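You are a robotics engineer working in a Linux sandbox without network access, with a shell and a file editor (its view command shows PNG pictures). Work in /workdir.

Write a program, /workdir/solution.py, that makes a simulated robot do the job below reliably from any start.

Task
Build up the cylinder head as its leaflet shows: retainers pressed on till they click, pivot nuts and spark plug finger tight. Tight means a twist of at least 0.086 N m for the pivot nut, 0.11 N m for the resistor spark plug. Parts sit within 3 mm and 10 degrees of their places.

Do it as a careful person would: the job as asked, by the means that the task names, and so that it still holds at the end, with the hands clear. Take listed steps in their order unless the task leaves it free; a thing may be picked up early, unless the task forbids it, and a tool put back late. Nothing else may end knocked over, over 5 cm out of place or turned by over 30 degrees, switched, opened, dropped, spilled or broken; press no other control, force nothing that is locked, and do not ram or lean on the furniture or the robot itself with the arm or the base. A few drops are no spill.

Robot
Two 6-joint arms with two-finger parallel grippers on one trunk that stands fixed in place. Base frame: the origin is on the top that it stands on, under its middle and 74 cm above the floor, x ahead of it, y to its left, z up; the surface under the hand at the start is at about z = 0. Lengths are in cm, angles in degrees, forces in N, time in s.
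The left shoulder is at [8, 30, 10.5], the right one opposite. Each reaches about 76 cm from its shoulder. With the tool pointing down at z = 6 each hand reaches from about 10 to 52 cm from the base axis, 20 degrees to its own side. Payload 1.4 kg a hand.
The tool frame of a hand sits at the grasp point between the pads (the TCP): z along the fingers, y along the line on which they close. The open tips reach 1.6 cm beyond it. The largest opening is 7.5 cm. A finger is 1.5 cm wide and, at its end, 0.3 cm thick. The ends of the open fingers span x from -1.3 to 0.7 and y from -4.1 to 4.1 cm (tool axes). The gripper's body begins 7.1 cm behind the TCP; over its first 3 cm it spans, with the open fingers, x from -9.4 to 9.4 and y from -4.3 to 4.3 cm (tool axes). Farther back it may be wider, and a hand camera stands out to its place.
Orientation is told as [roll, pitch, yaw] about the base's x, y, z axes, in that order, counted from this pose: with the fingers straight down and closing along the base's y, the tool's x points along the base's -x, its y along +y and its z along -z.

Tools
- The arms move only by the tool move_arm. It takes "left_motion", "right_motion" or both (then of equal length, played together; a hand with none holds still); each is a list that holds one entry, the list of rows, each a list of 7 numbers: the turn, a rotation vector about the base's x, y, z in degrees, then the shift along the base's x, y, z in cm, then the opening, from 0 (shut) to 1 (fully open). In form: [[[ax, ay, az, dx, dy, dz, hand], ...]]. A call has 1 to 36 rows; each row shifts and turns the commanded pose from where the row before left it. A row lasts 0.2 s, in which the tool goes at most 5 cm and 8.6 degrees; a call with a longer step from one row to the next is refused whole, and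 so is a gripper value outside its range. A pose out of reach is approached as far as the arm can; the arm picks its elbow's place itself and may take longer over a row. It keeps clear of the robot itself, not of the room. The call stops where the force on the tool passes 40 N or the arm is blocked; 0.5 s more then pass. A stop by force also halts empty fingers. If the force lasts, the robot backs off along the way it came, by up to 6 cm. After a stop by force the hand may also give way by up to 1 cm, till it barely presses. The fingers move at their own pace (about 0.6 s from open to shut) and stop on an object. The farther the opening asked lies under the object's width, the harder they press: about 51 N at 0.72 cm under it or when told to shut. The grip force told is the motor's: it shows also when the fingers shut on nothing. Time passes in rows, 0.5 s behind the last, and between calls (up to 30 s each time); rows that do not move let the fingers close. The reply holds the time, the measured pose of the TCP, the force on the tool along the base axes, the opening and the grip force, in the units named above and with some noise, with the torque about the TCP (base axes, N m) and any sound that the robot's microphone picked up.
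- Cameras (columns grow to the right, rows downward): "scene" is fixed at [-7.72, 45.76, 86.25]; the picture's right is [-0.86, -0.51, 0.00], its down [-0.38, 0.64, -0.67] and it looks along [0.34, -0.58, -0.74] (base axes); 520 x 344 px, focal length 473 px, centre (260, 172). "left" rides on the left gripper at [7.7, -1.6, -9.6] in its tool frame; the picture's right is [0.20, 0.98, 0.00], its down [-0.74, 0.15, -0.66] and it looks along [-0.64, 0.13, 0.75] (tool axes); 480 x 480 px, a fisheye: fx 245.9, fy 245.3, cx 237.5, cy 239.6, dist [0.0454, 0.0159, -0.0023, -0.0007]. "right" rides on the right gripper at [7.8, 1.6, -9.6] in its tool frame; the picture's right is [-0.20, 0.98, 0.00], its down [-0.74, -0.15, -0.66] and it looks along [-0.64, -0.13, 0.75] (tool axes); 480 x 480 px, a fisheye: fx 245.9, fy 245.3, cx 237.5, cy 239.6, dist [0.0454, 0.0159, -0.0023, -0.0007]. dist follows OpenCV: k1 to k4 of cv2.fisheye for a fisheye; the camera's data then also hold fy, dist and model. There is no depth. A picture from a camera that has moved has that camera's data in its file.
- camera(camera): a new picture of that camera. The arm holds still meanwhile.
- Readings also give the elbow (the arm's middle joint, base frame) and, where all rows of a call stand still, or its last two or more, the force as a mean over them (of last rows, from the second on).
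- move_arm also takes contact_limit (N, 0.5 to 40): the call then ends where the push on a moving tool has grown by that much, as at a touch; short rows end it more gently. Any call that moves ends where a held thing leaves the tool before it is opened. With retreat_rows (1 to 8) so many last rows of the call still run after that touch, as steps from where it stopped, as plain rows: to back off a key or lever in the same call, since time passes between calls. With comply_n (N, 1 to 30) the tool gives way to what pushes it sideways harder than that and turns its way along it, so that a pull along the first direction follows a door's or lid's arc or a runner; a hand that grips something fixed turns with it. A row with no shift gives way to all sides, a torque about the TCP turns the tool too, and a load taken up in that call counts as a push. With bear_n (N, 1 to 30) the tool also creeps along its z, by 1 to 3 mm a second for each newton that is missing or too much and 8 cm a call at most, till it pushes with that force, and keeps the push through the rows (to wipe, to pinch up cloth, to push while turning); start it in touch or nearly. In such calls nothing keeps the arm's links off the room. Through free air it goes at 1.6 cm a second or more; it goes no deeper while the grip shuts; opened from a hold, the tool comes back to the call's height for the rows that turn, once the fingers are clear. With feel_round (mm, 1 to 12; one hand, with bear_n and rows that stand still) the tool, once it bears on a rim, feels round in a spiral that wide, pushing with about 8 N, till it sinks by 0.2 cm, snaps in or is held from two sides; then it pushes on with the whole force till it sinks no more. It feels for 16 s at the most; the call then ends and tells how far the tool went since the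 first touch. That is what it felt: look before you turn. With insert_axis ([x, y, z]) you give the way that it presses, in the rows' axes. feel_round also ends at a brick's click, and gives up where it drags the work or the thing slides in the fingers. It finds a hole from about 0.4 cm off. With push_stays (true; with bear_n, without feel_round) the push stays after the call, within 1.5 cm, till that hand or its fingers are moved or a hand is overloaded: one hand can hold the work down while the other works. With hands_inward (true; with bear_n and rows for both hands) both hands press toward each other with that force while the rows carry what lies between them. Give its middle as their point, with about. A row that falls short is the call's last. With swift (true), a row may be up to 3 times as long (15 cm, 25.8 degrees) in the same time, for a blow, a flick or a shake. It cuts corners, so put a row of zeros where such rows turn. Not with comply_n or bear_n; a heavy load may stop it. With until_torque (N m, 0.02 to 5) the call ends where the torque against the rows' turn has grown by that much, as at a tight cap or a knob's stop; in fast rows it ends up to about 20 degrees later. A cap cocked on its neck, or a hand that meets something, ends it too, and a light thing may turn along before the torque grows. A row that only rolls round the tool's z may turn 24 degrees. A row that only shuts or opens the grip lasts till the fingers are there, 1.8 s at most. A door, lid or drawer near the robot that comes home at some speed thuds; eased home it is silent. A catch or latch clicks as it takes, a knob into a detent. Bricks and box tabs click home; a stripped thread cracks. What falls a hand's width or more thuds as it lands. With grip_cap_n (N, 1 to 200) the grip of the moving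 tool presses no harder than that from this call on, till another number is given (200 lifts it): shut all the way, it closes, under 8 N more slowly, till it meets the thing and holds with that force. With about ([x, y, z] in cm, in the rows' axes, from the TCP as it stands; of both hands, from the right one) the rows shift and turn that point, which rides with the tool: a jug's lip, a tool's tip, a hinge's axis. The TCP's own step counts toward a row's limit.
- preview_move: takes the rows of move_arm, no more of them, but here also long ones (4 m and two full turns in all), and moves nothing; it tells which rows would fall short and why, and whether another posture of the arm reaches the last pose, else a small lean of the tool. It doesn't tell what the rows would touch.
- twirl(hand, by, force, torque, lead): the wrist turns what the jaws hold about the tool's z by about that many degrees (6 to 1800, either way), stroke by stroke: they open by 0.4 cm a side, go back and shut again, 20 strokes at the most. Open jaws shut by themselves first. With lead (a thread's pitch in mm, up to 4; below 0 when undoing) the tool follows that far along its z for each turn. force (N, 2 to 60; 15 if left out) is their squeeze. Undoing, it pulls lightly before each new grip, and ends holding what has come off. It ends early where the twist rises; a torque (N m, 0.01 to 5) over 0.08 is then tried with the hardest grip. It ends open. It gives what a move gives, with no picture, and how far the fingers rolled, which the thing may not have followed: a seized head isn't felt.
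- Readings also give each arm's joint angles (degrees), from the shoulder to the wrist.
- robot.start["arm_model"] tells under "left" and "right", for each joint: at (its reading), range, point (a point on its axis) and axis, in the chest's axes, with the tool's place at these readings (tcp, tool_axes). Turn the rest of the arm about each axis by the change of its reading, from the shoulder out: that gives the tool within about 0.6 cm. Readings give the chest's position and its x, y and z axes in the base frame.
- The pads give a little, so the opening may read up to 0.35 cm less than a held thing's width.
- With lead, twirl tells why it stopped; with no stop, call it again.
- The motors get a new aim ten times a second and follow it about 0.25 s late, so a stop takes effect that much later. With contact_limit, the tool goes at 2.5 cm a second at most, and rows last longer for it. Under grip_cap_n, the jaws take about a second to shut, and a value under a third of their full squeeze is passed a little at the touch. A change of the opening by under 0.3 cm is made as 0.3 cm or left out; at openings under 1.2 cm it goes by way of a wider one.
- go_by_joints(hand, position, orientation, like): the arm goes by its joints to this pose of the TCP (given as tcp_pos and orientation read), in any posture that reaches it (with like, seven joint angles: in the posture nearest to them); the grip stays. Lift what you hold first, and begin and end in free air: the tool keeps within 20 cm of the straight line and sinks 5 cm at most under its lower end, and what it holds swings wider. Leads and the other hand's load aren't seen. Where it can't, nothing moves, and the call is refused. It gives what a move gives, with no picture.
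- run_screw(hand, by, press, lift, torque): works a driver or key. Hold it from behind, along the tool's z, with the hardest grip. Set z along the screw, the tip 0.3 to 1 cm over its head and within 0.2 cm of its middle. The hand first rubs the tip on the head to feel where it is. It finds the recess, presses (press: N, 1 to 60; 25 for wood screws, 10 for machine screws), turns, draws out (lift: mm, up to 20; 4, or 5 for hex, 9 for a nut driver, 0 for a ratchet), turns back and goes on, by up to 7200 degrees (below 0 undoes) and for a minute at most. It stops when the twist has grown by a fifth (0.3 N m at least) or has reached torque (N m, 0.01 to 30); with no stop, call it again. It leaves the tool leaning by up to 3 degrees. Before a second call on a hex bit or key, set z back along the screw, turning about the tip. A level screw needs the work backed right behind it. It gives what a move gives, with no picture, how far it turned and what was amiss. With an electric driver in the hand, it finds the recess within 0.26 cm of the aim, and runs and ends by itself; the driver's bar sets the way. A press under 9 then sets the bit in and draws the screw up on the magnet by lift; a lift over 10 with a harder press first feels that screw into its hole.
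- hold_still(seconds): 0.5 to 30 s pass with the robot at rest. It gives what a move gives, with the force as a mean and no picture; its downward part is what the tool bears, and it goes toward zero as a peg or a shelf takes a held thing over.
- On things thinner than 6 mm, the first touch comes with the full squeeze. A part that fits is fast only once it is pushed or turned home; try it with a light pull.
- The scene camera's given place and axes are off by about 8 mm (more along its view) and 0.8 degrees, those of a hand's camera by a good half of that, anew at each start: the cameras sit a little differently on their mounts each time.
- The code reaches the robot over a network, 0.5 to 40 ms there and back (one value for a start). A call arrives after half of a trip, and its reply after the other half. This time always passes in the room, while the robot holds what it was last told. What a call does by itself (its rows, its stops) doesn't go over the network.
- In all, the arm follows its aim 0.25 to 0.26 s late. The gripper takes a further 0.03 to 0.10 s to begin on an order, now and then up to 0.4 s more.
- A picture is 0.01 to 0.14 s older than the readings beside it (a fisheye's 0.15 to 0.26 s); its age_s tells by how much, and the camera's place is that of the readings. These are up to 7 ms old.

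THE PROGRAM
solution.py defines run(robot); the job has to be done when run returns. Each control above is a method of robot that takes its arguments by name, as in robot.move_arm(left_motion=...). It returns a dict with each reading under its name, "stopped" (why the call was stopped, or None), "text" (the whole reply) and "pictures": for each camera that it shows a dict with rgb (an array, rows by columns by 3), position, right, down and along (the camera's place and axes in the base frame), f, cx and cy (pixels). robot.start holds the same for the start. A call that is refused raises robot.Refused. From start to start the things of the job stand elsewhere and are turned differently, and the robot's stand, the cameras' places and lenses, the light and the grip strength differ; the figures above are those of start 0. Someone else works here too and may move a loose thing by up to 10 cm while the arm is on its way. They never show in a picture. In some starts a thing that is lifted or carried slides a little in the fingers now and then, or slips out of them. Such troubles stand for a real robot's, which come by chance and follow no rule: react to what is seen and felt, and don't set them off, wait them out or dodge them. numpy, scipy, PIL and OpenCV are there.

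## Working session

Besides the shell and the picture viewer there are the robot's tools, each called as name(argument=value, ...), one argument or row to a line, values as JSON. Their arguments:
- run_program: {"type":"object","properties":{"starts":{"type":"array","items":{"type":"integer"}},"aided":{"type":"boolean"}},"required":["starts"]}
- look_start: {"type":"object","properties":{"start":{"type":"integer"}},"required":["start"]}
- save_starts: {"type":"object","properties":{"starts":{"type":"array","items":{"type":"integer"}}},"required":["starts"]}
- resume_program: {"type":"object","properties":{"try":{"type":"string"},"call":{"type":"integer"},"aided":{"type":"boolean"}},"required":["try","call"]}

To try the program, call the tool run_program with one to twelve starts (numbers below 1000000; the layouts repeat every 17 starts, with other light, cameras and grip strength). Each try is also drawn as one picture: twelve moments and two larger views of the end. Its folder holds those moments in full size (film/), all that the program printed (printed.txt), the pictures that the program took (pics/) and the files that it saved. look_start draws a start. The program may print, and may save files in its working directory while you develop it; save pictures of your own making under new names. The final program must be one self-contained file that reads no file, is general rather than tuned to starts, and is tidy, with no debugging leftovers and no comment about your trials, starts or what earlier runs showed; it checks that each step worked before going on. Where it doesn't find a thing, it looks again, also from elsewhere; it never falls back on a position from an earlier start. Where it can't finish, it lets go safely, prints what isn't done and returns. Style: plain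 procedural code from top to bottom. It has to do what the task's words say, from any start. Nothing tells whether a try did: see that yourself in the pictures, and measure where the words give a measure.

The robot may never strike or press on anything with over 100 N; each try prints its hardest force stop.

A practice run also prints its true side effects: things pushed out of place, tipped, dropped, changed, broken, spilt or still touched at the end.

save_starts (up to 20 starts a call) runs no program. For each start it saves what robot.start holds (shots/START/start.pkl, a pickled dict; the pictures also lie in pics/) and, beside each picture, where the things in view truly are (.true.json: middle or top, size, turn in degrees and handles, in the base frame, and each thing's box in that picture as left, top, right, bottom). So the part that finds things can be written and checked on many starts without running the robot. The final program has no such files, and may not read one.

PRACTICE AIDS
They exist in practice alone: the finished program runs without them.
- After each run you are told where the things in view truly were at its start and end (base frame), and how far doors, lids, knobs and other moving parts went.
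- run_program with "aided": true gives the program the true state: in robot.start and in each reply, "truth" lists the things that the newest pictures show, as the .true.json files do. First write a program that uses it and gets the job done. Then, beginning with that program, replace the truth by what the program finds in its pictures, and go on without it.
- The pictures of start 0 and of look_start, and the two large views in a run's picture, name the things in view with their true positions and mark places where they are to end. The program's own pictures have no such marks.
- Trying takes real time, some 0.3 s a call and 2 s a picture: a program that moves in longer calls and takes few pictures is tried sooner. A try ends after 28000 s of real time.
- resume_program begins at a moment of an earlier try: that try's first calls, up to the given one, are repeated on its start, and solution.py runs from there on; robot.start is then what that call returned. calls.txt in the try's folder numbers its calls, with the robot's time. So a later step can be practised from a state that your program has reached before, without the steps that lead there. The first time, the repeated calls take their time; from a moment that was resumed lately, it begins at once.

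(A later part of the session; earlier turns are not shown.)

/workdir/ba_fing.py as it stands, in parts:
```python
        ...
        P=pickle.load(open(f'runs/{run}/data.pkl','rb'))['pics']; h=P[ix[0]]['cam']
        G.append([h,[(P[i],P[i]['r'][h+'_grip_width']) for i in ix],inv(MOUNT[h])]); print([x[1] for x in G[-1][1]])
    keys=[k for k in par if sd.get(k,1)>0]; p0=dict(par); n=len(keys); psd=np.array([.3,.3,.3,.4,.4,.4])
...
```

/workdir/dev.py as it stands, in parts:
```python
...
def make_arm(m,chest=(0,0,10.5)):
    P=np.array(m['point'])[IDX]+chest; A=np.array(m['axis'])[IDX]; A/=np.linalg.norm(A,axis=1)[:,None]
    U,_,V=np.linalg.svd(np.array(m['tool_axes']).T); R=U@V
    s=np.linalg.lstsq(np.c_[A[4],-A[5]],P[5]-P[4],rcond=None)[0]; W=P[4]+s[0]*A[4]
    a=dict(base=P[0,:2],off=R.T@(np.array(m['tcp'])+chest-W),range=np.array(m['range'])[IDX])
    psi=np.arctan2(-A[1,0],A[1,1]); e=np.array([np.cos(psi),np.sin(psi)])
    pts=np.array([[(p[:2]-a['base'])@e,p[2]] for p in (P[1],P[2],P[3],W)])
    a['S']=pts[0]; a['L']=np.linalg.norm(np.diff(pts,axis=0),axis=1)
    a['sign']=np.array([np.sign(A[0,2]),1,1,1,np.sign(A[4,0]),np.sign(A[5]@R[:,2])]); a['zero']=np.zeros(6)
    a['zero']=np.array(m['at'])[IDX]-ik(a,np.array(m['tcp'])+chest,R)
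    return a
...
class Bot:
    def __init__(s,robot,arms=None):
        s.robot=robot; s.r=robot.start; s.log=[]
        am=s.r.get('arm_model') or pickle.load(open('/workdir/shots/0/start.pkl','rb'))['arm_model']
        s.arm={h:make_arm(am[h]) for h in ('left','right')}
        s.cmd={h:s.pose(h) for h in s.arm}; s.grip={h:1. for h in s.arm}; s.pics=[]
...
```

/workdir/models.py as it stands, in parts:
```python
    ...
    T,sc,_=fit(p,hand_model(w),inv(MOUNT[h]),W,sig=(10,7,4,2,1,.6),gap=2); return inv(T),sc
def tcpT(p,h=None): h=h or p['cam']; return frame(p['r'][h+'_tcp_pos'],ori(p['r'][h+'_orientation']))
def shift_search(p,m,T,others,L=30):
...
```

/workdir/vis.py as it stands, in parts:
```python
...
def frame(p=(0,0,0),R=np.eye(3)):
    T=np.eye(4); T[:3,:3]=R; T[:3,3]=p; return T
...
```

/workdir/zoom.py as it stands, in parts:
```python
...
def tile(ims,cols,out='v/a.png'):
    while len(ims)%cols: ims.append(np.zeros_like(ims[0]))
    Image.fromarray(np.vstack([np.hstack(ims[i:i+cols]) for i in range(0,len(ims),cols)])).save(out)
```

View /workdir/v/a.png

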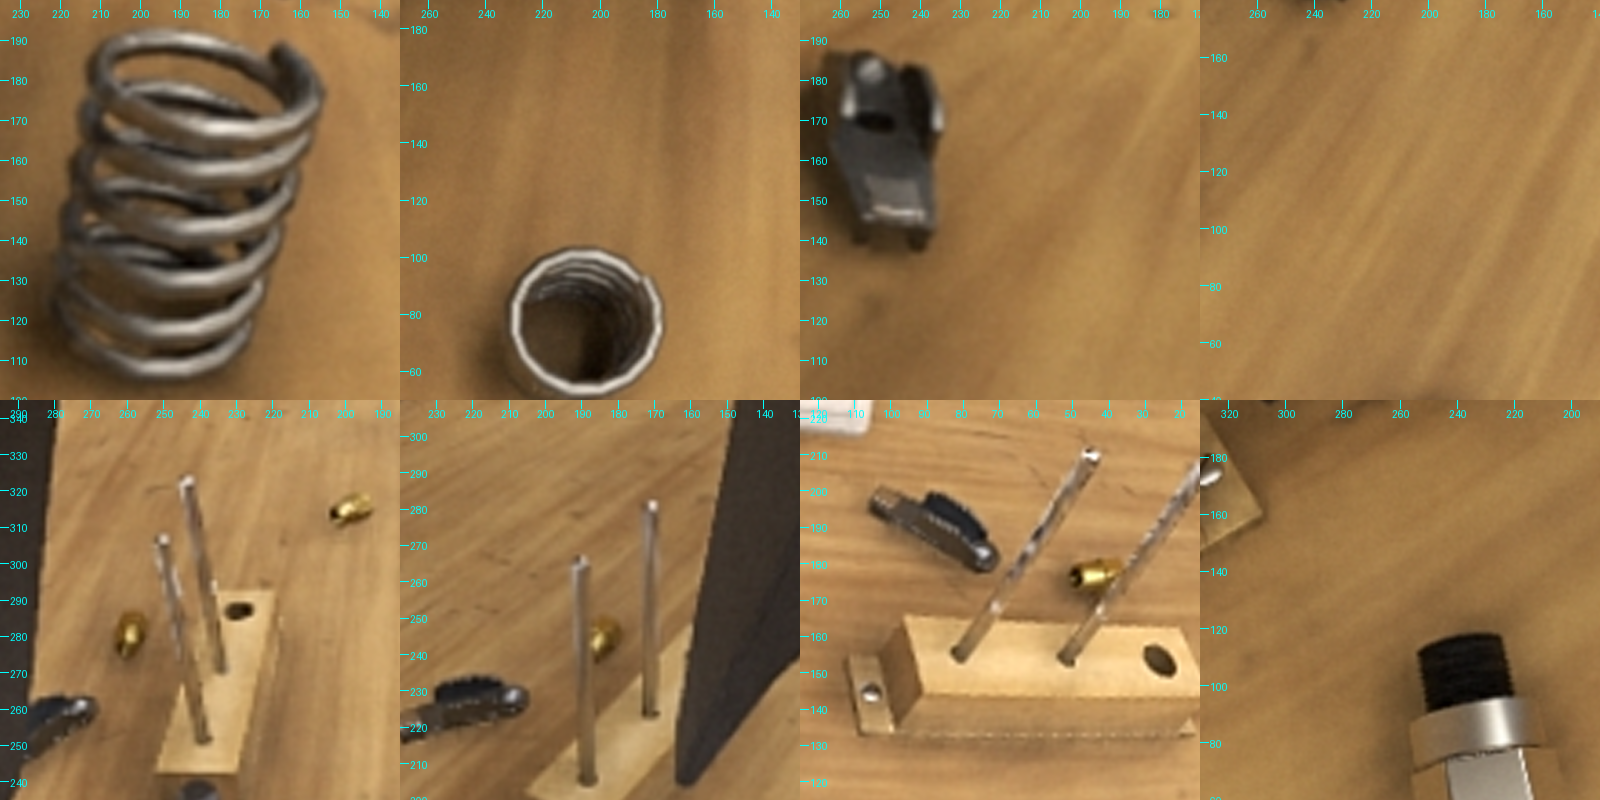

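```bash
mkdir -p /workdir/src && cd /workdir/src && cat > a_base.py <<'EOF'
"""Builds up the cylinder head as its leaflet shows.

Lengths are in cm and angles in degrees. A pose is a 4 x 4 matrix.
"""
from functools import lru_cache

import cv2
import numpy as np
from numpy.linalg import inv, norm
from scipy.spatial import ConvexHull, cKDTree

HANDS = ("left", "right")
JOB = {}
ARM = {}
THINGS = []


# ---------------------------------------------------------------- poses

def at(x=0.0, y=0.0, z=0.0):
    pose = np.tile(np.eye(4), np.broadcast(x, y, z).shape + (1, 1))
    pose[..., 0, 3], pose[..., 1, 3], pose[..., 2, 3] = x, y, z
    return pose


def about(axis, angle):
    i, j = (axis + 1) % 3, (axis + 2) % 3
    cos, sin = np.cos(np.radians(angle)), np.sin(np.radians(angle))
    pose = np.tile(np.eye(4), np.shape(angle) + (1, 1))
    pose[..., i, i], pose[..., i, j], pose[..., j, i], pose[..., j, j] = cos, -sin, sin, cos
    return pose


def rx(angle):
    return about(0, angle)


def ry(angle):
    return about(1, angle)


def rz(angle):
    return about(2, angle)


def from_step(step):
    """The pose of a shift and a rotation vector."""
    pose = at(*step[:3])
    pose[:3, :3] = cv2.Rodrigues(np.radians(step[3:]))[0]
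    return pose


def to_step(pose):
    return np.r_[pose[:3, 3], np.degrees(cv2.Rodrigues(pose[:3, :3].copy())[0][:, 0])]


def from_axes(position, axes):
    u, _, v = np.linalg.svd(np.array(axes, float).T)
    pose = at(*position)
    pose[:3, :3] = u @ v
    return pose


def carry(pose, points):
    return np.asarray(points) @ pose[..., :3, :3].swapaxes(-1, -2) + pose[..., None, :3, 3]


def unit(vectors):
    return vectors / (norm(vectors, axis=-1, keepdims=True) + 1e-12)


def between(start, end, count):
    """Poses along the straight way from start (left out) to end."""
    step = to_step(inv(start) @ end)
    return np.array([start @ from_step(step * k / count) for k in range(1, count + 1)])


def downward(yaw, lean=0.0):
    """Fingers down and leaning away from the camera's side by lean, the whole turned by yaw."""
    return rz(yaw) @ ry(180 - np.asarray(lean))


# ---------------------------------------------------------------- the arms' geometry

def learn_arm(hand, start):
    """Reduces the arm's model to a base, three links in a plane and a wrist."""
    model, used = start["arm_model"][hand], [0, 1, 3, 4, 5, 6]
    chest = np.array(start["chest position"])
    points, axes = np.array(model["point"])[used] + chest, unit(np.array(model["axis"])[used])
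    tool = from_axes(model["tcp"] + chest, model["tool_axes"])
    wrist = points[4] + axes[4] * np.linalg.lstsq(np.c_[axes[4], -axes[5]], points[5] - points[4], rcond=None)[0][0]
    outward = unit(np.array([axes[1, 1], -axes[1, 0]]))
    plane = np.array([[(p[:2] - points[0, :2]) @ outward, p[2]] for p in (*points[1:4], wrist)])
    arm = ARM[hand] = dict(base=points[0, :2], shoulder=plane[0], links=norm(np.diff(plane, axis=0), axis=1),
                           tip=at(*carry(inv(tool), [wrist])[0] * -1), grip=1.0, held=None, lag=np.zeros(6))
    sign = np.sign([axes[0, 2], 1, 1, 1, axes[4] @ np.r_[outward, 0], axes[5] @ tool[:3, 2]])
    limits = read_joints(hand, tool)[:, None] + sign[:, None] * (np.array(model["range"]) - np.c_[model["at"]])[used]
    arm["limits"] = np.sort(limits, axis=1)


def read_pose(hand, joints):
    """The tool's pose as the robot reckons it from its joints."""
    arm, joints = ARM[hand], np.asarray(joints)
    slopes = np.cumsum(joints[..., 1:4], axis=-1)
    out = arm["shoulder"][0] + np.sin(np.radians(slopes)) @ arm["links"]
    up = arm["shoulder"][1] + np.cos(np.radians(slopes)) @ arm["links"]
    return (at(*arm["base"]) @ rz(joints[..., 0]) @ at(out, 0, up) @ ry(slopes[..., 2])
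            @ rx(-joints[..., 4]) @ rz(joints[..., 5]) @ arm["tip"])


def read_joints(hand, pose):
    """The inverse of read_pose; not a number where the pose is too far."""
    arm = ARM[hand]
    wrist = at(*-arm["base"]) @ pose @ inv(arm["tip"])
    yaw = np.arctan2(wrist[..., 1, 3], wrist[..., 0, 3])
    wrist = rz(-np.degrees(yaw)) @ wrist
    slope = np.arctan2(wrist[..., 0, 2], wrist[..., 2, 2]) % (2 * np.pi)
    level = ry(-np.degrees(slope)) @ wrist
    upper, fore, last = arm["links"]
    out = wrist[..., 0, 3] - last * np.sin(slope) - arm["shoulder"][0]
    up = wrist[..., 2, 3] - last * np.cos(slope) - arm["shoulder"][1]
    cos = (out ** 2 + up ** 2 - upper ** 2 - fore ** 2) / (2 * upper * fore)
    elbow = np.arccos(np.where(abs(cos) < 1, cos, np.nan))
    shoulder = np.arctan2(out, up) - np.arctan2(fore * np.sin(elbow), upper + fore * np.cos(elbow))
    return np.degrees(np.stack([yaw, shoulder, elbow, slope - shoulder - elbow, np.arcsin(wrist[..., 1, 2].clip(-1, 1)),
                                np.arctan2(-level[..., 0, 1], level[..., 0, 0])], axis=-1))


def errors_of(hand, state):
    """An arm's joint offsets, base error and tool error in the calibration's state."""
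    own = state[18 * HANDS.index(hand):]
    base = at(*ARM[hand]["base"])
    return own[:6], base @ from_step(own[6:12]) @ inv(base), from_step(own[12:18])


def true_pose(hand, joints, state=None):
    offsets, base, tool = errors_of(hand, JOB["state"] if state is None else state)
    return base @ read_pose(hand, joints + offsets) @ tool


def joints_for(hand, pose):
    offsets, base, tool = errors_of(hand, JOB["state"])
    return read_joints(hand, inv(base) @ pose @ inv(tool)) - offsets


def leeway(hand, joints):
    """How far the joints are from the nearest of their limits."""
    limits = ARM[hand]["limits"]
    return np.nan_to_num(np.minimum(joints - limits[:, 0], limits[:, 1] - joints).min(axis=-1), nan=-99)


def joints_now(hand):
    roll, pitch, yaw = JOB["reply"][hand + "_orientation"]
    return read_joints(hand, at(*JOB["reply"][hand + "_tcp_pos"]) @ rz(yaw) @ ry(pitch) @ rx(roll) @ ry(180))


def tool_now(hand):
    return true_pose(hand, joints_now(hand))


def width_now(hand):
    return JOB["reply"][hand + "_grip_width"]


def head_pose(state=None):
    x, y, yaw = (JOB["state"] if state is None else state)[36:]
    return at(x, y) @ rz(yaw)


def calibrate(misfit, weight):
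    """Takes one more measurement into the estimate of both arms' errors and the head's place."""
    before, state = JOB["state"], JOB["state"].copy()
    for _ in range(3):
        now = misfit(state)
        slope = np.array([misfit(state + 1e-3 * e) - now for e in np.eye(len(state))]).T * 1e3
        known = JOB["known"] + slope.T @ weight @ slope
        state = state - np.linalg.solve(known, slope.T @ weight @ now + JOB["known"] @ (state - before))
    JOB.update(state=state, known=known)
EOF
cat > b_shapes.py <<'EOF'


# ---------------------------------------------------------------- shapes

UNSEEN, ANY, DARK, GREY, BRASS = range(5)
DECK = 8.42
STUD_TOP = 13.94
SIDES = (-2.1, 2.1)
VALVE_X, ROD_X, PLUG_X = -2.5, 2.0, -7.2
ROD_LENGTH = 11.5
MOUNT = {
    "left": from_axes([7.8, -1.6, -9.65], [[0.203, 0.979, 0], [-0.738, 0.153, -0.657], [-0.643, 0.133, 0.754]]),
    "right": from_axes([7.8, 1.6, -9.65], [[-0.203, 0.979, 0], [-0.738, -0.153, -0.657], [-0.643, -0.133, 0.754]]),
}


def ring(radius, z, x=0.0, y=0.0, corners=20):
    angle = np.arange(corners) * 2 * np.pi / corners
    return np.c_[x + radius * np.cos(angle), y + radius * np.sin(angle), np.full(corners, z)]


def drum(radius, low, high, x=0.0, y=0.0, corners=20):
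    return np.r_[ring(radius, low, x, y, corners), ring(radius, high, x, y, corners)]


def block(x0, x1, y0, y1, z0, z1):
    return np.array([[x, y, z] for x in (x0, x1) for y in (y0, y1) for z in (z0, z1)], float)


def rounded(x0, x1, half, radius, z):
    centres = [(x1 - radius, half - radius), (x0 + radius, half - radius),
               (x0 + radius, radius - half), (x1 - radius, radius - half)]
    return np.concatenate([np.roll(ring(radius, z, x, y, 24), -6 * k, axis=0)[:7] for k, (x, y) in enumerate(centres)])


def shape(solids, loops=()):
    """Convex solids (corners, look of the outline, look of the creases) and flat loops (corners, look)."""
    ends, normals, looks, owners, planes = [], [], [], [], []
    for owner, (corners, outline, crease) in enumerate(solids):
        hull = ConvexHull(corners)
        for i, neighbours in enumerate(hull.neighbors):
            for k, j in enumerate(neighbours):
                bend = hull.equations[i, :3] @ hull.equations[j, :3]
                if j > i and bend < 0.99999:
                    ends.append(corners[np.delete(hull.simplices[i], k)])
                    normals.append(hull.equations[[i, j], :3])
                    looks.append([outline, crease if bend < 0.75 else UNSEEN])
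                    owners.append(owner)
        planes.append(hull.equations[np.unique(hull.equations.round(5), axis=0, return_index=True)[1]])
    for corners, look in loops:
        normal = unit(np.cross(corners[1] - corners[0], corners[len(corners) // 2] - corners[0]))
        for pair in zip(corners, np.roll(corners, -1, axis=0)):
            ends.append(pair)
            normals.append([normal, normal])
            looks.append([UNSEEN, look])
            owners.append(-1)
    dots = np.concatenate([np.linspace(a, b, int(norm(b - a) / 0.5) + 2) for a, b in ends])
    return dict(ends=np.array(ends), normals=np.array(normals), looks=np.array(looks), owners=np.array(owners),
                planes=np.concatenate(planes), firsts=np.cumsum([0] + [len(p) for p in planes[:-1]]),
                outlines=np.array([solid[1] for solid in solids]), corners=np.concatenate([s[0] for s in solids]),
                dots=dots[np.unique((dots / 0.45).round(), axis=0, return_index=True)[1]])


def head_shape():
    """Origin on the table between the studs, x toward the holes for the push rods."""
    top = rounded(-8.8, 4.4, 5.5, 1.4, DECK)
    solids = [(np.r_[top, top - [0, 0, 0.25]], UNSEEN, UNSEEN),
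              (np.r_[rounded(-8.7, 4.3, 5.4, 1.4, DECK - 0.1), rounded(-8.7, 4.3, 5.4, 1.4, 2.4)], UNSEEN, UNSEEN),
              (block(-9.15, 5.1, -6.55, 6.55, 0, 1), GREY, UNSEEN)]
    loops = [(top, GREY), (ring(0.71, DECK, PLUG_X), DARK), (ring(1.3, DECK, PLUG_X, corners=28), ANY),
             (rounded(-4.19, 3.46, 4.18, 1, DECK + 0.45), ANY)]
    for y in SIDES:
        solids += [(drum(0.58, DECK, 12.29, 0, y), DARK, UNSEEN), (drum(0.415, 12.29, STUD_TOP, 0, y), DARK, UNSEEN),
                   (drum(0.745, DECK, 9.09, VALVE_X, y), ANY, UNSEEN), (drum(0.3, DECK, 10.5, VALVE_X, y), ANY, UNSEEN),
                   (drum(0.26, 10.5, 12.31, VALVE_X, y), ANY, UNSEEN)]
        loops.append((ring(0.418, DECK, ROD_X, y), DARK))
    return shape(solids, loops)


def guide_shape():
    """Origin between the holes for the studs, x toward the channel."""
    solids = [(block(-0.96, 0.965, -3.31, 3.31, 0, 0.21), BRASS, UNSEEN),
              (block(0.965, 3.035, -3.31, 3.31, 1.36, 1.61), BRASS, ANY),
              (block(0.965, 1.165, -3.31, 3.31, 0, 1.36), BRASS, UNSEEN),
              (block(2.835, 3.035, -3.31, 3.31, 0, 1.36), BRASS, UNSEEN)]
    return shape(solids, [(ring(0.64, 0.21, 0, y), ANY) for y in SIDES] + [(ring(0.376, 1.61, ROD_X, y), DARK) for y in SIDES])


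def rocker_shape():
    """Origin under the hole, x toward the dome for the push rod."""
    half = np.r_[ring(0.93, 0, ROD_X, corners=16)[:5], [[-1.2, 0.97, 0], [-3.29, 0.67, 0]]]
    plate = np.r_[half, half * [1, -1, 1]]
    solids = [(np.r_[plate + [0, 0, 0.47], plate + [0, 0, 0.7]], GREY, UNSEEN),
              (np.r_[ring(0.6, 0.7, ROD_X), ring(0.45, 1.0, ROD_X), ring(0.18, 1.2, ROD_X)], GREY, UNSEEN),
              (block(-3.19, -2.09, -0.55, 0.55, 0.1, 0.47), GREY, UNSEEN)]
    wall = [(-1.19, 0.7), (-1.19, 1.3), (-0.75, 1.7), (0.55, 1.7), (2.04, 1.1), (2.04, 0.7)]
    solids += [(np.array([[x, side * y, z] for x, z in wall for y in (0.8, 0.97)]), GREY, UNSEEN) for side in (1, -1)]
    return shape(solids, [(ring(0.476, 0.7), ANY)])


def rod_shape():
    end = np.r_[ring(0.1, 0.02, corners=12), ring(0.23, 0.1, corners=12), ring(0.3, 0.3, corners=12)]
    return shape([(np.r_[end, [0, 0, ROD_LENGTH] - end], ANY, UNSEEN)])


SHAPES = {
    "head": head_shape(),
    "guide": guide_shape(),
    "rocker": rocker_shape(),
    "rod": rod_shape(),
    "spring": shape([(drum(1.02, 0.05, 2.95), GREY, UNSEEN)]),
    "retainer": shape([(drum(1.1, 0.5, 0.9), BRASS, UNSEEN), (drum(0.7, 0, 0.5), BRASS, UNSEEN)], [(ring(0.3, 0.9), ANY)]),
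    "nut": shape([(drum(0.866, 1.16, 2.36, corners=6), BRASS, ANY), (np.r_[ring(0.57, 0), drum(0.665, 0.3, 1.16)], BRASS, UNSEEN)],
                 [(ring(0.425, 0)[::-1], DARK), (ring(0.425, 2.36), DARK)]),
    "plug": shape([(drum(0.69, 0, 1.19), DARK, UNSEEN), (drum(1.015, 1.19, 1.95), ANY, UNSEEN),
                   (drum(1.084, 1.95, 3.05, corners=6), ANY, ANY), (np.r_[ring(0.65, 3.05), ring(0.59, 6.38)], GREY, UNSEEN),
                   (drum(0.23, 6.38, 7.3), ANY, UNSEEN)]),
}


@lru_cache(128)
def hand_shape(width):
    """The gripper in the tool's frame at an opening, with its camera."""
    def section(z, front, back, inner, outer, outer_back):
        return np.array([[front, inner, z], [front, outer, z], [back, inner, z], [back, outer_back, z]])

    tip, middle = section(1.455, 0.603, -0.575, 0.008, 0.289, 0.289), section(-0.943, 0.561, -2.654, 0.069, 0.707, 0.5)
    root = section(-5.1, 0.632, -6.469, 0.36, 2.339, 1.5)
    finger = [(np.r_[tip, middle], DARK), (np.r_[middle, root], DARK), (block(-6, 0.9, 0.1, 2.6, -7.4, -4.8), UNSEEN)]
    solids = [((corners + [0, width / 2, 0]) * [1, side, 1], look, UNSEEN) for side in (1, -1) for corners, look in finger]
    return shape(solids + [(block(-9.4, 0.6, -4.6, 4.6, -10, -6.6), UNSEEN, UNSEEN),
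                           (drum(2.833, -17, -9.8, -4.4, corners=40), DARK, UNSEEN)])
EOF
cat > c_see.py <<'EOF'


# ---------------------------------------------------------------- fitting shapes to the hand cameras' pictures

def to_pixels(view, points):
    radius = np.hypot(points[:, 0], points[:, 1]) + 1e-12
    angle = np.arctan2(radius, points[:, 2])
    bent = angle * np.polyval([*view["dist"][::-1], 1], angle ** 2)
    return points[:, :2] * (bent / radius)[:, None] * [view["f"], view["fy"]] + [view["cx"], view["cy"]]


def to_rays(view, pixels):
    flat = (np.asarray(pixels, float) - [view["cx"], view["cy"]]) / [view["f"], view["fy"]]
    angle = bent = norm(flat, axis=1)
    for _ in range(8):
        angle = bent / np.polyval([*view["dist"][::-1], 1], angle ** 2)
    return np.c_[unit(flat) * np.sin(angle)[:, None], np.cos(angle)]


def in_picture(view, pixels):
    return (pixels > 4).all(axis=1) & (pixels < 475).all(axis=1) & (norm(pixels - [view["cx"], view["cy"]], axis=1) < 272)


def crossed(form, eye, points, grow=-0.02, far=1.0):
    """Which of a shape's solids lie on the line of sight to each point."""
    near = form["planes"][:, :3] @ eye + form["planes"][:, 3] - grow
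    fall = near - (points @ form["planes"][:, :3].T + form["planes"][:, 3] - grow)
    cut = near / np.where(abs(fall) < 1e-9, 1e-9, fall)
    enter = np.maximum.reduceat(np.where(fall > 0, cut, np.where(near > 0, np.inf, 0)), form["firsts"], axis=1)
    leave = np.minimum.reduceat(np.where(fall < 0, cut, far), form["firsts"], axis=1)
    return enter < np.minimum(leave, far)


def unhidden(points, screens):
    """Which points (camera's frame) no screen hides. A screen is a shape, its pose and a margin."""
    free = np.ones(len(points), bool)
    for form, pose, margin in screens:
        back = inv(pose)
        free[free] = ~crossed(form, back[:3, 3], carry(back, points[free]), margin).any(axis=1)
    return free


def edge_points(view, form, pose, screens, gap):
    """Points along the edges that a shape shows at a pose in the camera's frame, gap pixels apart."""
    eye, (first, last) = inv(pose)[:3, 3], form["ends"].swapaxes(0, 1)
    facing = np.einsum("ekj,ej->ek", form["normals"], eye - first) > 0
    outline = facing[:, 0] != facing[:, 1]
    looks = np.where(outline, form["looks"][:, 0], np.where(facing[:, 0], form["looks"][:, 1], UNSEEN))
    edges = np.flatnonzero(looks)
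    lengths = norm(to_pixels(view, carry(pose, first[edges])) - to_pixels(view, carry(pose, last[edges])), axis=1) / gap
    marks = np.r_[0, np.cumsum(lengths)]
    along = np.arange(0.5, marks[-1])
    which = np.searchsorted(marks, along) - 1
    edges = edges[which]
    points = first[edges] + ((along - marks[which]) / lengths[which])[:, None] * (last - first)[edges]
    pixels = to_pixels(view, carry(pose, points))
    keep = in_picture(view, pixels) & unhidden(carry(pose, points), [(form, pose, -0.02), *screens])
    edges, points, pixels = edges[keep], points[keep], pixels[keep]
    ways = unit(last - first)[edges]
    normals = unit(to_pixels(view, carry(pose, points + 0.01 * ways)) - pixels)[:, ::-1] * [-1, 1]
    outward = np.where(form["owners"][edges, None] < 0, np.cross(ways, form["normals"][edges, 0]), form["normals"][edges].sum(axis=1))
    normals *= np.sign(((to_pixels(view, carry(pose, points + 0.01 * outward)) - pixels) * normals).sum(axis=1) + 1e-12)[:, None]
    behind = crossed(form, eye, carry(inv(pose), to_rays(view, pixels + 0.8 * normals)), 0, 1e3)
    keep = ~((behind & (form["outlines"] == looks[edges, None])).any(axis=1) & outline[edges] & (looks[edges] != ANY))
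    return dict(points=points[keep], pixels=pixels[keep], normals=normals[keep], looks=looks[edges][keep])


def edge_strength(view, edge, reach):
    """How much the picture resembles each point's edge, every half pixel along its normal."""
    steps = np.arange(-reach - 1, reach + 1.01, 0.5)
    colour = 0
    for side in (-1, 0, 1):
        spots = (edge["pixels"] + side * edge["normals"][:, ::-1] * [1, -1])[:, None] + steps[:, None] * edge["normals"][:, None]
        colour = colour + cv2.remap(view["image"], spots.astype(np.float32), None, cv2.INTER_LINEAR, borderMode=cv2.BORDER_REPLICATE) / 3
    rise, level = colour[:, 3:-1] - colour[:, 1:-3], (colour[:, 4:] + colour[:, :-4]) / 2 + 15
    lighter = rise.mean(axis=2) / level.mean(axis=2)
    bluer = rise[..., 2] / level[..., 2] - rise[..., 0] / level[..., 0]
    looks = edge["looks"][:, None]
    return steps[2:-2], np.select([looks == DARK, looks == GREY, looks == BRASS],
                                  [lighter.clip(0), 2 * (-bluer).clip(0), np.hypot(2 * bluer.clip(0), 0.5 * lighter)],
                                  np.hypot(lighter, 2 * bluer))


def edge_peaks(steps, strength):
    before, middle, after = strength[:, :-2], strength[:, 1:-1], strength[:, 2:]
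    peak = (middle > before) & (middle >= after) & (middle > 0.035)
    places = steps[1:-1] + 0.25 * (before - after) / np.where(peak, before - 2 * middle + after, -1)
    weights = np.where(peak, middle ** 2 / (middle ** 2 + 0.01), 0)
    best = np.argsort(-weights, axis=1)[:, :6]
    return np.take_along_axis(places, best, axis=1), np.take_along_axis(weights, best, axis=1)


def nearest_peak(places, weights, expected, blur):
    share = weights * np.exp(-0.5 * ((places - expected[:, None]) / blur) ** 2)
    total = share.sum(axis=1)
    return (share * places).sum(axis=1) / (total + 1e-9), total / (total + 0.15)


def edge_slopes(view, pose, edge):
    """How the points move along their normals as the shape shifts and turns in its own frame."""
    seen = carry(pose, edge["points"])
    slopes = np.stack([((to_pixels(view, seen + 1e-3 * pose[:3, k]) - edge["pixels"]) * edge["normals"]).sum(axis=1)
                       for k in range(3)], axis=1) * 1e3
    return np.c_[slopes, np.radians(np.cross(edge["points"], slopes))]


def fit(view, form, pose, trust, screens=(), blurs=(4, 2, 1, 0.6), prior=None, gap=2.0):
    """Draws a shape (posed in the camera's frame) onto the picture's edges; trust weighs the prior pose.

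    Gives the pose, the share of its edges that were found, and the weight of what the picture tells.
    """
    prior = pose if prior is None else prior
    for blur in blurs:
        edge = edge_points(view, form, pose, screens, gap)
        if len(edge["pixels"]) < 8:
            return pose, 0.0, np.zeros((6, 6))
        peaks = edge_peaks(*edge_strength(view, edge, np.ceil(3 * blur + 1)))
        slopes, home, step = edge_slopes(view, pose, edge), to_step(inv(pose) @ prior), np.zeros(6)
        for _ in range(10):
            places, weights = nearest_peak(*peaks, slopes @ step, blur)
            weighted = slopes.T * weights / (4 * blur ** 2)
            step = np.linalg.solve(weighted @ slopes + trust, weighted @ places + trust @ home)
        pose = pose @ from_step(step)
    return pose, nearest_peak(*peaks, slopes @ step, 0.6)[1].mean(), weighted @ slopes


def best_shifts(view, form, pose, screens, reach, count=1):
    """The poses to which sliding the shape across the picture, by up to reach pixels, fits it best."""
    edge = edge_points(view, form, pose, screens, 3)
    if len(edge["pixels"]) < 8:
        return [pose]
    steps, strength = edge_strength(view, edge, int(reach * 1.5))
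    strength = cv2.GaussianBlur((strength ** 2 / (strength ** 2 + 0.01)).astype(np.float32), (9, 1), 3)
    grid = np.arange(-reach, reach + 1, 1.5)
    shifts = np.stack(np.meshgrid(grid, grid), axis=-1).reshape(-1, 2)
    index = ((shifts @ edge["normals"].T - steps[0]) * 2).round().astype(int).clip(0, len(steps) - 1)
    scores, middle, poses = strength[np.arange(len(strength)), index].mean(axis=1), edge["pixels"].mean(axis=0), []
    for _ in range(count):
        shift = shifts[scores.argmax()]
        scores[norm(shifts - shift, axis=1) < 6] = 0
        poses.append(from_step(np.r_[0, 0, 0, np.degrees(np.cross(*to_rays(view, [middle, middle + shift])))]) @ pose)
    return poses


def within(*spreads):
    """The trust in a pose that may be off by so much along and about its own axes."""
    return np.diag(np.array(spreads, float) ** -2.0)


def view_of(hand, picture):
    return dict(picture, hand=hand, image=picture["rgb"].astype(np.float32), joints=joints_now(hand), width=width_now(hand))


def look(hand):
    return view_of(hand, JOB["robot"].camera(camera=hand)["pictures"][hand])


def camera_of(view, state=None):
    return true_pose(view["hand"], view["joints"], state) @ ARM[view["hand"]]["mount"]


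def find_mount(views):
    """Where the camera sits on its gripper, from pictures of the open fingers."""
    hand, found = views[0]["hand"], []
    lever = np.eye(6)
    lever[:3, 3:] = np.radians(np.cross(np.eye(3), MOUNT[hand][:3, 3]).T)
    trust = lever.T @ within(0.4, 0.4, 0.4, 0.3, 0.3, 0.3) @ lever
    for view in views:
        pose = fit(view, hand_shape(round(view["width"], 1)), inv(MOUNT[hand]), trust, blurs=(10, 7, 4, 2, 1, 0.6))[0]
        found.append(to_step(inv(MOUNT[hand]) @ inv(pose)))
    ARM[hand]["mount"] = MOUNT[hand] @ from_step(np.median(found, axis=0))


def place_of(thing):
    """A thing's pose in the room, or in the hand that holds it."""
    for hand in HANDS:
        if ARM[hand]["held"] is thing:
            return tool_now(hand) @ thing["in_hand"]
    return head_pose() @ thing["on_head"] if "on_head" in thing else thing["pose"]


def screens_in(view, skip=None):
    """All that may hide something in a view."""
    back = inv(camera_of(view))
    screens = [(hand_shape(round(width_now(hand), 1)), back @ tool_now(hand), 0.15 if hand == view["hand"] else 0.5) for hand in HANDS]
    return screens + [(thing["shape"], back @ place_of(thing), 0.1) for thing in THINGS if thing is not skip]


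def see_head(view, reach=0, learn=True):
    """The head's pose as this view tells it, or None. It also serves to calibrate the arm."""
    camera, form, screens = camera_of(view), SHAPES["head"], screens_in(view, JOB["head"])
    guess = inv(camera) @ head_pose()
    trust = within(2, 2, 2, 4, 4, 4) if reach else within(0.7, 0.7, 0.7, 1, 1, 1)
    fits = [fit(view, form, start, trust, screens, (5, 3, 2, 1, 0.6) if reach else (3, 2, 1, 0.6), gap=3)
            for start in (best_shifts(view, form, guess, screens, reach, 3) if reach else [guess])]
    pose, score, told = max(fits, key=lambda result: result[1])
    view["head_score"] = score
    if score < 0.56:
        return None
    if learn:
        weight = inv(inv(told + 1e-6 * np.eye(6)) + inv(within(0.08, 0.08, 0.08, 0.25, 0.25, 0.2)))
        calibrate(lambda state: to_step(inv(pose) @ inv(camera_of(view, state)) @ head_pose(state)), weight)
    return camera_of(view) @ pose
EOF
cat > d_move.py <<'EOF'


# ---------------------------------------------------------------- moving

FRICTION = np.array([0.35, 0.55, 0.6, 0.45, 0.45, 0.38])
FULL_OPENING = 7.5
CAMERA_BOX = shape([(block(0.6, 9.6, -3.4, 3.4, -12, -7.8), UNSEEN, UNSEEN)])


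def take_command(hand):
    """Makes the commanded pose a known one: where the tool is."""
    reply, arm = JOB["reply"], ARM[hand]
    arm.update(command=read_pose(hand, joints_now(hand)), lag=np.zeros(6))
    try:
        JOB["reply"] = JOB["robot"].go_by_joints(hand=hand, position=reply[hand + "_tcp_pos"],
                                                 orientation=reply[hand + "_orientation"], like=reply[hand + "_joint angles"])
    except JOB["robot"].Refused:
        pass


def send(hand, commands, grips, **options):
    """Plays commanded poses as rows. False if the call was stopped."""
    arm, rows = ARM[hand], []
    for before, after, grip in zip([arm["command"], *commands], commands, grips):
        rows.append([*to_step(after @ inv(before))[3:], *(after - before)[:3, 3], grip])
    for first in range(0, len(rows), 36):
        part = np.array(rows[first:first + 36], float)
        reply = JOB["reply"] = JOB["robot"].move_arm(**{hand + "_motion": [part.tolist()]}, **options)
        arm.update(command=commands[first + len(part) - 1], grip=part[-1, 6])
        if "now the measured" in reply["text"]:
            arm.update(command=read_pose(hand, joints_now(hand)), lag=np.zeros(6))
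            return False
        if reply["stopped"] or "out of reach" in reply["text"]:
            take_command(hand)
            return False
    return True


def commands_for(hand, path):
    """Commanded poses that lead the joints along a path in spite of their friction."""
    arm, commands = ARM[hand], []
    before = joints_now(hand)
    lag = ((read_joints(hand, arm["command"]) - before) / FRICTION).clip(-1, 1)
    last = arm["command"]
    for joints in path:
        lag = (lag + (joints - before) / 0.2).clip(-1, 1)
        command, before = read_pose(hand, joints + FRICTION * lag), joints
        step = to_step(inv(last) @ command)
        commands += list(between(last, command, int(max(norm(step[:3]) / 4.8, norm(step[3:]) / 8.4)) + 1))
        last = command
    return commands


def follow(hand, path, grip=None, **options):
    commands = commands_for(hand, path)
    return send(hand, commands + commands[-1:], [ARM[hand]["grip"] if grip is None else grip] * (len(commands) + 1), **options)


def line_to(hand, pose, step=1.0, start=None):
    """The joints along a straight line to a pose."""
    start = tool_now(hand) if start is None else start
    way = to_step(inv(start) @ pose)
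    return joints_for(hand, between(start, pose, int(max(norm(way[:3]) / step, norm(way[3:]) / 6)) + 1))


def slide(hand, pose, step=1.0, **options):
    path = line_to(hand, pose, step)
    return leeway(hand, path).min() > 0 and follow(hand, path, **options)


def set_grip(hand, width, rows=1, **options):
    send(hand, [ARM[hand]["command"]] * (rows + 1), [np.clip(width / FULL_OPENING, 0, 1)] * (rows + 1), **options)


def sweep(hand, start, end):
    """The joints along the straight way between two postures, a row apart."""
    poses = read_pose(hand, np.linspace(start, end, 9))
    steps = np.array([to_step(step) for step in inv(poses[:-1]) @ poses[1:]])
    count = 8 * max(norm(steps[:, :3], axis=1).max() / 3.5, norm(steps[:, 3:], axis=1).max() / 7.5)
    return np.linspace(start, end, int(count) + 2)[1:]


def arm_balls(hand, joints):
    """Centres of balls of 4 cm radius that cover an arm's links down to the wrist."""
    arm = ARM[hand]
    slopes = np.radians(np.cumsum(joints[..., 1:4], axis=-1))
    links = np.stack([np.sin(slopes), np.cos(slopes)], axis=-1) * arm["links"][:, None]
    shares = np.array([np.clip(t - np.arange(3), 0, 1) for t in np.r_[np.arange(0, 2.01, 0.125), 2.5, 3]])
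    flat = arm["shoulder"] + shares @ links
    return carry(at(*arm["base"]) @ rz(joints[..., 0]), np.insert(flat, 1, 0, axis=-1))


def room_dots(hand, skip=()):
    """Points on all that this hand has to keep clear of."""
    other = HANDS[hand == "left"]
    dots = [carry(place_of(thing), thing["shape"]["dots"]) for thing in THINGS
            if thing is not ARM[hand]["held"] and not any(thing is skipped for skipped in skip)]
    dots += [ring(radius, z, *ARM[side]["base"], 30) for side in HANDS for radius, z in ((6.5, 0.5), (6, 4), (6, 8), (6, 12))]
    dots += [ring(6, z, corners=30) for z in (0.5, 2, 3.5)] + [ring(3.2, z, corners=16) for z in np.arange(5, 50, 1.5)]
    dots += [ball + ring(5, z, corners=8) for ball in arm_balls(other, joints_now(other)) for z in (-3, 3)]
    dots += [carry(tool_now(other), form["dots"][::4]) for form in (hand_shape(round(width_now(other), 1)), CAMERA_BOX)]
    return np.concatenate(dots)


def depth_outside(form, points):
    return np.maximum.reduceat(points @ form["planes"][:, :3].T + form["planes"][:, 3], form["firsts"], axis=1).min(initial=9)


def clearance(hand, path, dots, width, load=None, enough=-np.inf):
    """The least gap, along a path, between the room and the arm with its load (a shape and its pose in the tool)."""
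    gripper, least = hand_shape(round(width, 1)), 9.0
    forms = [(gripper, np.eye(4)), (CAMERA_BOX, np.eye(4))] + ([load] if load else [])
    tools, tree = true_pose(hand, path), cKDTree(dots)
    least = min(least, tree.query(arm_balls(hand, path)[:, 7:].reshape(-1, 3))[0].min() - 4.5)
    for form, offset in forms:
        low, high = form["corners"].min(axis=0) - 3, form["corners"].max(axis=0) + 3
        for tool in tools @ offset:
            if least < enough:
                return least
            near = carry(inv(tool), dots)
            least = min(least, depth_outside(form, near[((near > low) & (near < high)).all(axis=1)]))
    return least


def height_over_table(hand, path, width, load=None):
    corners = [hand_shape(round(width, 1))["corners"], CAMERA_BOX["corners"]] + ([carry(load[1], load[0]["corners"])] if load else [])
    return carry(true_pose(hand, path), np.concatenate(corners))[..., 2].min()


def load_of(hand):
    thing = ARM[hand]["held"]
    return (thing["shape"], thing["in_hand"]) if thing else None


def travel(hand, pose, width=None):
    """Takes the tool to a pose through free air. False if there is no way."""
    start, end, dots, load = joints_now(hand), joints_for(hand, pose), room_dots(hand), load_of(hand)
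    if leeway(hand, end) < 0.5:
        return False
    opening = max(width_now(hand), width or 0)

    def room(path, enough=-np.inf):
        return min(clearance(hand, path, dots, opening, load, enough), height_over_table(hand, path, opening, load))

    def free(first, last):
        path = np.linspace(first, last, 2 * len(sweep(hand, first, last)) + 1)
        return room(path, need) > need

    need = min(1.5, room(np.array([start, end])) - 0.25)
    stops = [[]]
    if not free(start, end):
        random = np.random.default_rng(0)
        lifted = [joints_for(hand, at(z=rise) @ tool) for tool in (tool_now(hand), pose) for rise in (3, 6, 10)]
        vias = start + (end - start) * random.uniform(-0.1, 1.1, (150, 1))
        vias += random.normal([0, -12, -8, -8, 0, 0], [14, 14, 14, 14, 8, 10], vias.shape)
        vias = [via for via in (*lifted, *vias) if leeway(hand, via) > 2]
        vias.sort(key=lambda via: norm(via - start) + norm(end - via))
        onward, back, stops = [], [], []
        for via in vias:
            if room(via[None], need) < need:
                continue
            reached, leads = free(start, via), free(via, end)
            if reached and leads:
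                stops = [[via]]
            elif reached:
                stops = [[via, other] for other in back[:3] if free(via, other)]
                onward.append(via)
            elif leads:
                stops = [[other, via] for other in onward[:3] if free(other, via)]
                back.append(via)
            if stops:
                break
    if not stops:
        return False
    postures = [start, *stops[0], end]
    path = np.concatenate([sweep(hand, first, last) for first, last in zip(postures, postures[1:])])
    return follow(hand, path, None if width is None else width / FULL_OPENING)


def settle(hand, pose, point=(0, 0, 0), tolerance=0.08, tries=5):
    """Brings a point that rides with the tool to where it is at this pose. The joints stick, so each try backs off first."""
    aim = goal = joints_for(hand, pose)
    rising = joints_for(hand, at(z=0.5) @ pose) - goal
    back = np.array([1.0, *np.clip(3 * rising[1:4], -3, 3), 1.6, 1.6])
    for attempt in range(tries):
        miss = (carry(pose, [point]) - carry(tool_now(hand), [point]))[0]
        if norm(miss * [1, 1, 0.4]) < tolerance:
            break
        follow(hand, [aim + back * share for share in (0.5, 1, 1, 0.75, 0.5, 0.25, 0)])
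        aim = aim + (goal - joints_now(hand)) * (0.8 if attempt == 0 else 0.5)
    return (carry(pose, [point]) - carry(tool_now(hand), [point]))[0]
EOF
cd /workdir && cat > build.sh <<'EOF'
#!/bin/bash
cd /workdir && cat src/[a-z]_*.py > core.py
EOF
chmod +x build.sh && ./build.sh && python3 -c "
import time;t=time.time()
from core import *
print(time.time()-t)
import pickle
d=pickle.load(open('shots/12/start.pkl','rb')); JOB['reply']=d
for h in HANDS:
    learn_arm(h,d); print(ARM[h]); print(joints_now(h), d[h+'_joint angles'], read_pose(h,joints_now(h)).round(2), d[h+'_tcp_pos'])
print({k:len(v['dots']) for k,v in SHAPES.items()})
"
```

```text
0.3523139953613281
{'base': array([ 6.  , 29.99]), 'shoulder': array([ 2.00009711, 10.51      ]), 'links': array([26.40547455, 25.22619669,  7.404283  ]), 'tip': array([[ 1.00000000e+00,  0.00000000e+00,  0.00000000e+00,
         4.40550687e+00],
       [ 0.00000000e+00,  1.00000000e+00,  0.00000000e+00,
        -1.24980568e-03],
       [ 0.00000000e+00,  0.00000000e+00,  1.00000000e+00,
         1.66264918e+01],
       [ 0.00000000e+00,  0.00000000e+00,  0.00000000e+00,
         1.00000000e+00]]), 'grip': 1.0, 'held': None, 'lag': array([0., 0., 0., 0., 0., 0.]), 'limits': array([[-172.99390582,  148.00609418],
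       [ -88.00944416,  117.99055584],
       [ -11.75084667,  161.24915333],
       [ -74.24566197,  101.75433803],
       [ -88.00104601,   87.99895399],
       [-117.99910637,  118.00089363]])}
[-0.42501013 25.29968612 62.18161407 93.61498904 -0.41006192 -0.52492682] [0.5, 25.3, 0.0, 75.9, 79.9, 89.6, 0.6] [[-1.000e+00 -0.000e+00 -2.000e-02  3.962e+01]
 [-0.000e+00  1.000e+00 -1.000e-02  2.958e+01]
 [ 2.000e-02 -1.000e-02 -1.000e+00  1.155e+01]
 [ 0.000e+00  0.000e+00  0.000e+00  1.000e+00]] [39.62, 29.58, 11.55]
{'base': array([  6.  , -30.01]), 'shoulder': array([ 2.00142284, 10.51      ]), 'links': array([26.40149367, 25.22890984,  7.39910562]), 'tip': array([[1.00000000e+00, 0.00000000e+00, 0.00000000e+00, 4.40117038e+00],
       [0.00000000e+00, 1.00000000e+00, 0.00000000e+00, 6.65571167e-03],
       [0.00000000e+00, 0.00000000e+00, 1.00000000e+00, 1.66349559e+01],
       [0.00000000e+00, 0.00000000e+00, 0.00000000e+00, 1.00000000e+00]]), 'grip': 1.0, 'held': None, 'lag': array([0., 0., 0., 0., 0., 0.]), 'limits': array([[-148.00490127,  172.99509873],
       [ -88.00886115,  117.99113885],
       [ -11.75989442,  161.24010558],
       [ -74.23436269,  101.76563731],
       [ -88.00362395,   87.99637605],
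       [-118.0056512 ,  117.9943488 ]])}
[-43.8652233    5.12036037  86.44654241  88.3677196   -0.2138358
 -43.56551983] [-43.9, 5.0, 0.0, 100.2, 74.6, 90.2, -43.6] [[-1.000e+00  1.000e-02 -0.000e+00  2.290e+01]
 [ 1.000e-02  1.000e+00 -0.000e+00 -5.054e+01]
 [ 0.000e+00 -0.000e+00 -1.000e+00  1.209e+01]
 [ 0.000e+00  0.000e+00  0.000e+00  1.000e+00]] [22.9, -50.54, 12.09]
{'head': 1214, 'guide': 225, 'rocker': 110, 'rod': 99, 'spring': 84, 'retainer': 48, 'nut': 62, 'plug': 167}
```

```bash
cd /workdir && cat > src/e_survey.py <<'EOF'


# ---------------------------------------------------------------- looking round

def viewpoints(hand, target, nearest, farthest, count=1500, seed=0):
    """Joints of postures from which the hand's camera has a point in free sight below the fingers."""
    random = np.random.default_rng(seed)
    turns = downward(random.uniform(-180, 180, count), random.uniform(-30, 40, count)) @ rx(random.uniform(-30, 30, count))
    rays = (turns @ ry(random.uniform(-27, -3, count)) @ rx(random.uniform(-18, 18, count)))[:, :3, 2]
    eyes = target - rays * random.uniform(nearest, farthest, (count, 1))
    joints = joints_for(hand, at(*eyes.T) @ turns @ at(*-MOUNT[hand][:3, 3]))
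    return joints[leeway(hand, joints) > 4]


def begin(robot):
    """Sets up the arms, with nothing known yet of their errors or of the head's place."""
    spreads = np.r_[np.tile([2.5] * 6 + [1.2] * 3 + [0.8] * 3 + [0.2] * 3 + [0.4] * 3, 2), 30, 30, 10]
    JOB.update(robot=robot, reply=robot.start, state=np.zeros(39), known=within(*spreads))
    THINGS.clear()
    for hand in HANDS:
        learn_arm(hand, robot.start)
        find_mount([view_of(hand, robot.start["pictures"][hand])])
    for hand in HANDS:
        take_command(hand)


def park(hand):
    side = 1 if hand == "left" else -1
    if ARM[hand].get("parked") is not None and norm(joints_now(hand) - ARM[hand]["parked"]) < 5:
        return
    for bearing in (25, 45, 5, 70):
        if travel(hand, at(*ARM[hand]["base"]) @ rz(side * bearing) @ at(24, 0, 22) @ downward(0, 25)):
            break
    ARM[hand]["parked"] = joints_now(hand)


def calibrate_arm(hand, count=9):
    """Looks at the head from postures that differ as much as they can."""
    dots = room_dots(hand)
    postures = viewpoints(hand, carry(head_pose(), [[-2, 0, DECK]])[0], 15, 30, 4000)
    postures = postures[true_pose(hand, postures)[:, 2, 3] > 12]
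    chosen, apart = [], norm(postures - joints_now(hand), axis=1)
    while len(chosen) < count and apart.max() > 0:
        posture = postures[apart.argmax()]
        apart[apart.argmax()] = 0
        if clearance(hand, posture[None], dots, FULL_OPENING) > 2.9:
            chosen.append(posture)
            apart = np.minimum(apart, norm(postures - posture, axis=1))
    views = []
    while chosen:
        posture = chosen.pop(np.argmin(norm(chosen - joints_now(hand), axis=1)))
        if travel(hand, true_pose(hand, posture), FULL_OPENING):
            views.append(look(hand))
            see_head(views[-1], 45 if len(views) < 4 else 15)
    return views
EOF
./build.sh; mkdir -p ck; cat > dv.py <<'EOF'
"""development harness"""
import sys,pickle,time,copy,os
sys.path.insert(0,'/workdir')
import numpy as np, core
from core import *
np.set_printoptions(precision=2,suppress=True,linewidth=170)
NAMES={'push rod guide':'guide','valve spring':'spring','push rod':'rod','rocker arm':'rocker','spring retainer':'retainer','pivot nut':'nut','resistor spark plug':'plug','cylinder head leaflet':'leaflet'}
LOG=dict(views=[],calls=0,truth=None,verbose=False)
class Spy:
    def __init__(s,robot): s.robot=robot; s.start=robot.start; s.Refused=robot.Refused; LOG['truth']=robot.start.get('truth')
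    def __getattr__(s,n):
        def f(**k):
            r=getattr(s.robot,n)(**k); LOG['calls']+=1
            if r.get('truth'): LOG['truth']=r['truth']
            if n!='camera':
                odd=[l for l in r['text'].split('\n') if not l.startswith(('left_','right_','chest','time_s','left joints','right joints','stops so'))]
                if odd: print('   !',LOG['calls'],n,odd)
            return r
        return f
_view_of=core.view_of
def view_of2(hand,picture):
    v=_view_of(hand,picture); v['tag']=LOG.get('tag',''); v['call']=LOG['calls']; v['truth']=LOG['truth']; v['state']=JOB['state'].copy(); v['mount']=ARM[hand].get('mount'); LOG['views'].append(v); return v
core.view_of=view_of2
def tag(t): LOG['tag']=t
def save():
    pickle.dump(dict(pics=[dict({k:x for k,x in v.items() if k!='image'},cam=v['hand']) for v in LOG['views']],arm={h:{k:x for k,x in ARM[h].items() if k!='held'} for h in ARM},state=JOB.get('state')),open('data.pkl','wb'))
def true_part(t):
    k=NAMES[t['name']]; x,y,z=t['centre']; yaw=t['yaw']
    if k=='guide': return at(x,y)@rz(yaw+90)@at(-1)
    if k=='rocker': return at(x,y)@rz(yaw+90)@at(.2)
    if k=='nut': return at(x,y,.75)@rz(yaw-90)@ry(90)@rz(90)@at(z=-1.15)
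    if k=='plug': return at(x,y,.97)@rz(yaw-90)@ry(90)@rz(90)@at(z=-3.65)
    if k=='rod': return at(x,y,.4)
    if k=='leaflet': return at(x,y)@rz(yaw+90)
    return at(x,y)
LEAF=shape([(np.array([[x,y,z] for y in(-21,21) for x,z in ((-9.6,0),(0,26.5),(9.6,0))]),UNSEEN,UNSEEN)])
LEAF['dots']=np.array([[-9.6+9.6*t,y,26.5*t] for t in np.linspace(0,1,20) for y in np.linspace(-21,21,29)])
STAND=shape([(block(-1.6,1.6,-8.5,4.5,0,3),UNSEEN,UNSEEN)])
def aided_begin(robot):
    r=Spy(robot); begin(r); T=robot.start['truth']
    rods=np.mean([t['centre'] for t in T if t['name']=='push rod'],axis=0)
    JOB['state'][36:38]=rods[:2]-[4.1,-17.9]
    JOB['head']=dict(kind='head',shape=SHAPES['head'],on_head=np.eye(4)); THINGS.append(JOB['head'])
    THINGS.append(dict(kind='stand',shape=STAND,pose=at(*rods[:2])))
    for t in T:
        k=NAMES[t['name']]; THINGS.append(dict(kind=k,shape=LEAF if k=='leaflet' else SHAPES[k],pose=true_part(t)))
def ckpt(name):
    J={k:v for k,v in JOB.items() if k not in('robot','reply')}
    pickle.dump((J,ARM,THINGS,LOG['calls']),open(f'/workdir/ck/{name}.pkl','wb')); print('CKPT',name,'call',LOG['calls'])
def restore(robot,name):
    J,A,T,n=pickle.load(open(f'/workdir/ck/{name}.pkl','rb')); JOB.update(J,robot=Spy(robot),reply=robot.start); ARM.update(A); THINGS[:]=T; LOG['calls']=n
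    for t in THINGS:
        if t['kind'] in SHAPES: t['shape']=SHAPES[t['kind']]
def start_no(): return os.getcwd().split('start')[-1]
def truth(kind,near=None):
    T=[t for t in LOG['truth'] if NAMES.get(t['name'])==kind]
    if near is not None and T: T=[min(T,key=lambda t:norm(np.array(t['centre'])-near))]
    return [(t['centre'],t['yaw'],t['tilt'],t['foot_top_z']) for t in T]
def status(h,txt=''):
    r=JOB['reply']; print(f'  [{LOG["calls"]}]',txt,'on head',(inv(head_pose())@tool_now(h))[:3,3],'F',r[h+'_force'],'M',r[h+'_wrist_torque'],'w',r[h+'_grip_width'],r[h+'_grasp_force'],r['stopped'] or '')
EOF
cat > solution.py <<'EOF'
import sys; sys.path.insert(0,'/workdir')
from dv import *
def run(robot):
    t=time.process_time(); aided_begin(robot); print(JOB['state'][36:])
    for h in HANDS: park(h)
    for h in HANDS:
        V=calibrate_arm(h); print(h,np.array([v['head_score'] for v in V])); park(h)
        print(JOB['state'],time.process_time()-t)
    ckpt(start_no()+'_cal'); save()
EOF
```

```text
(no output)
```

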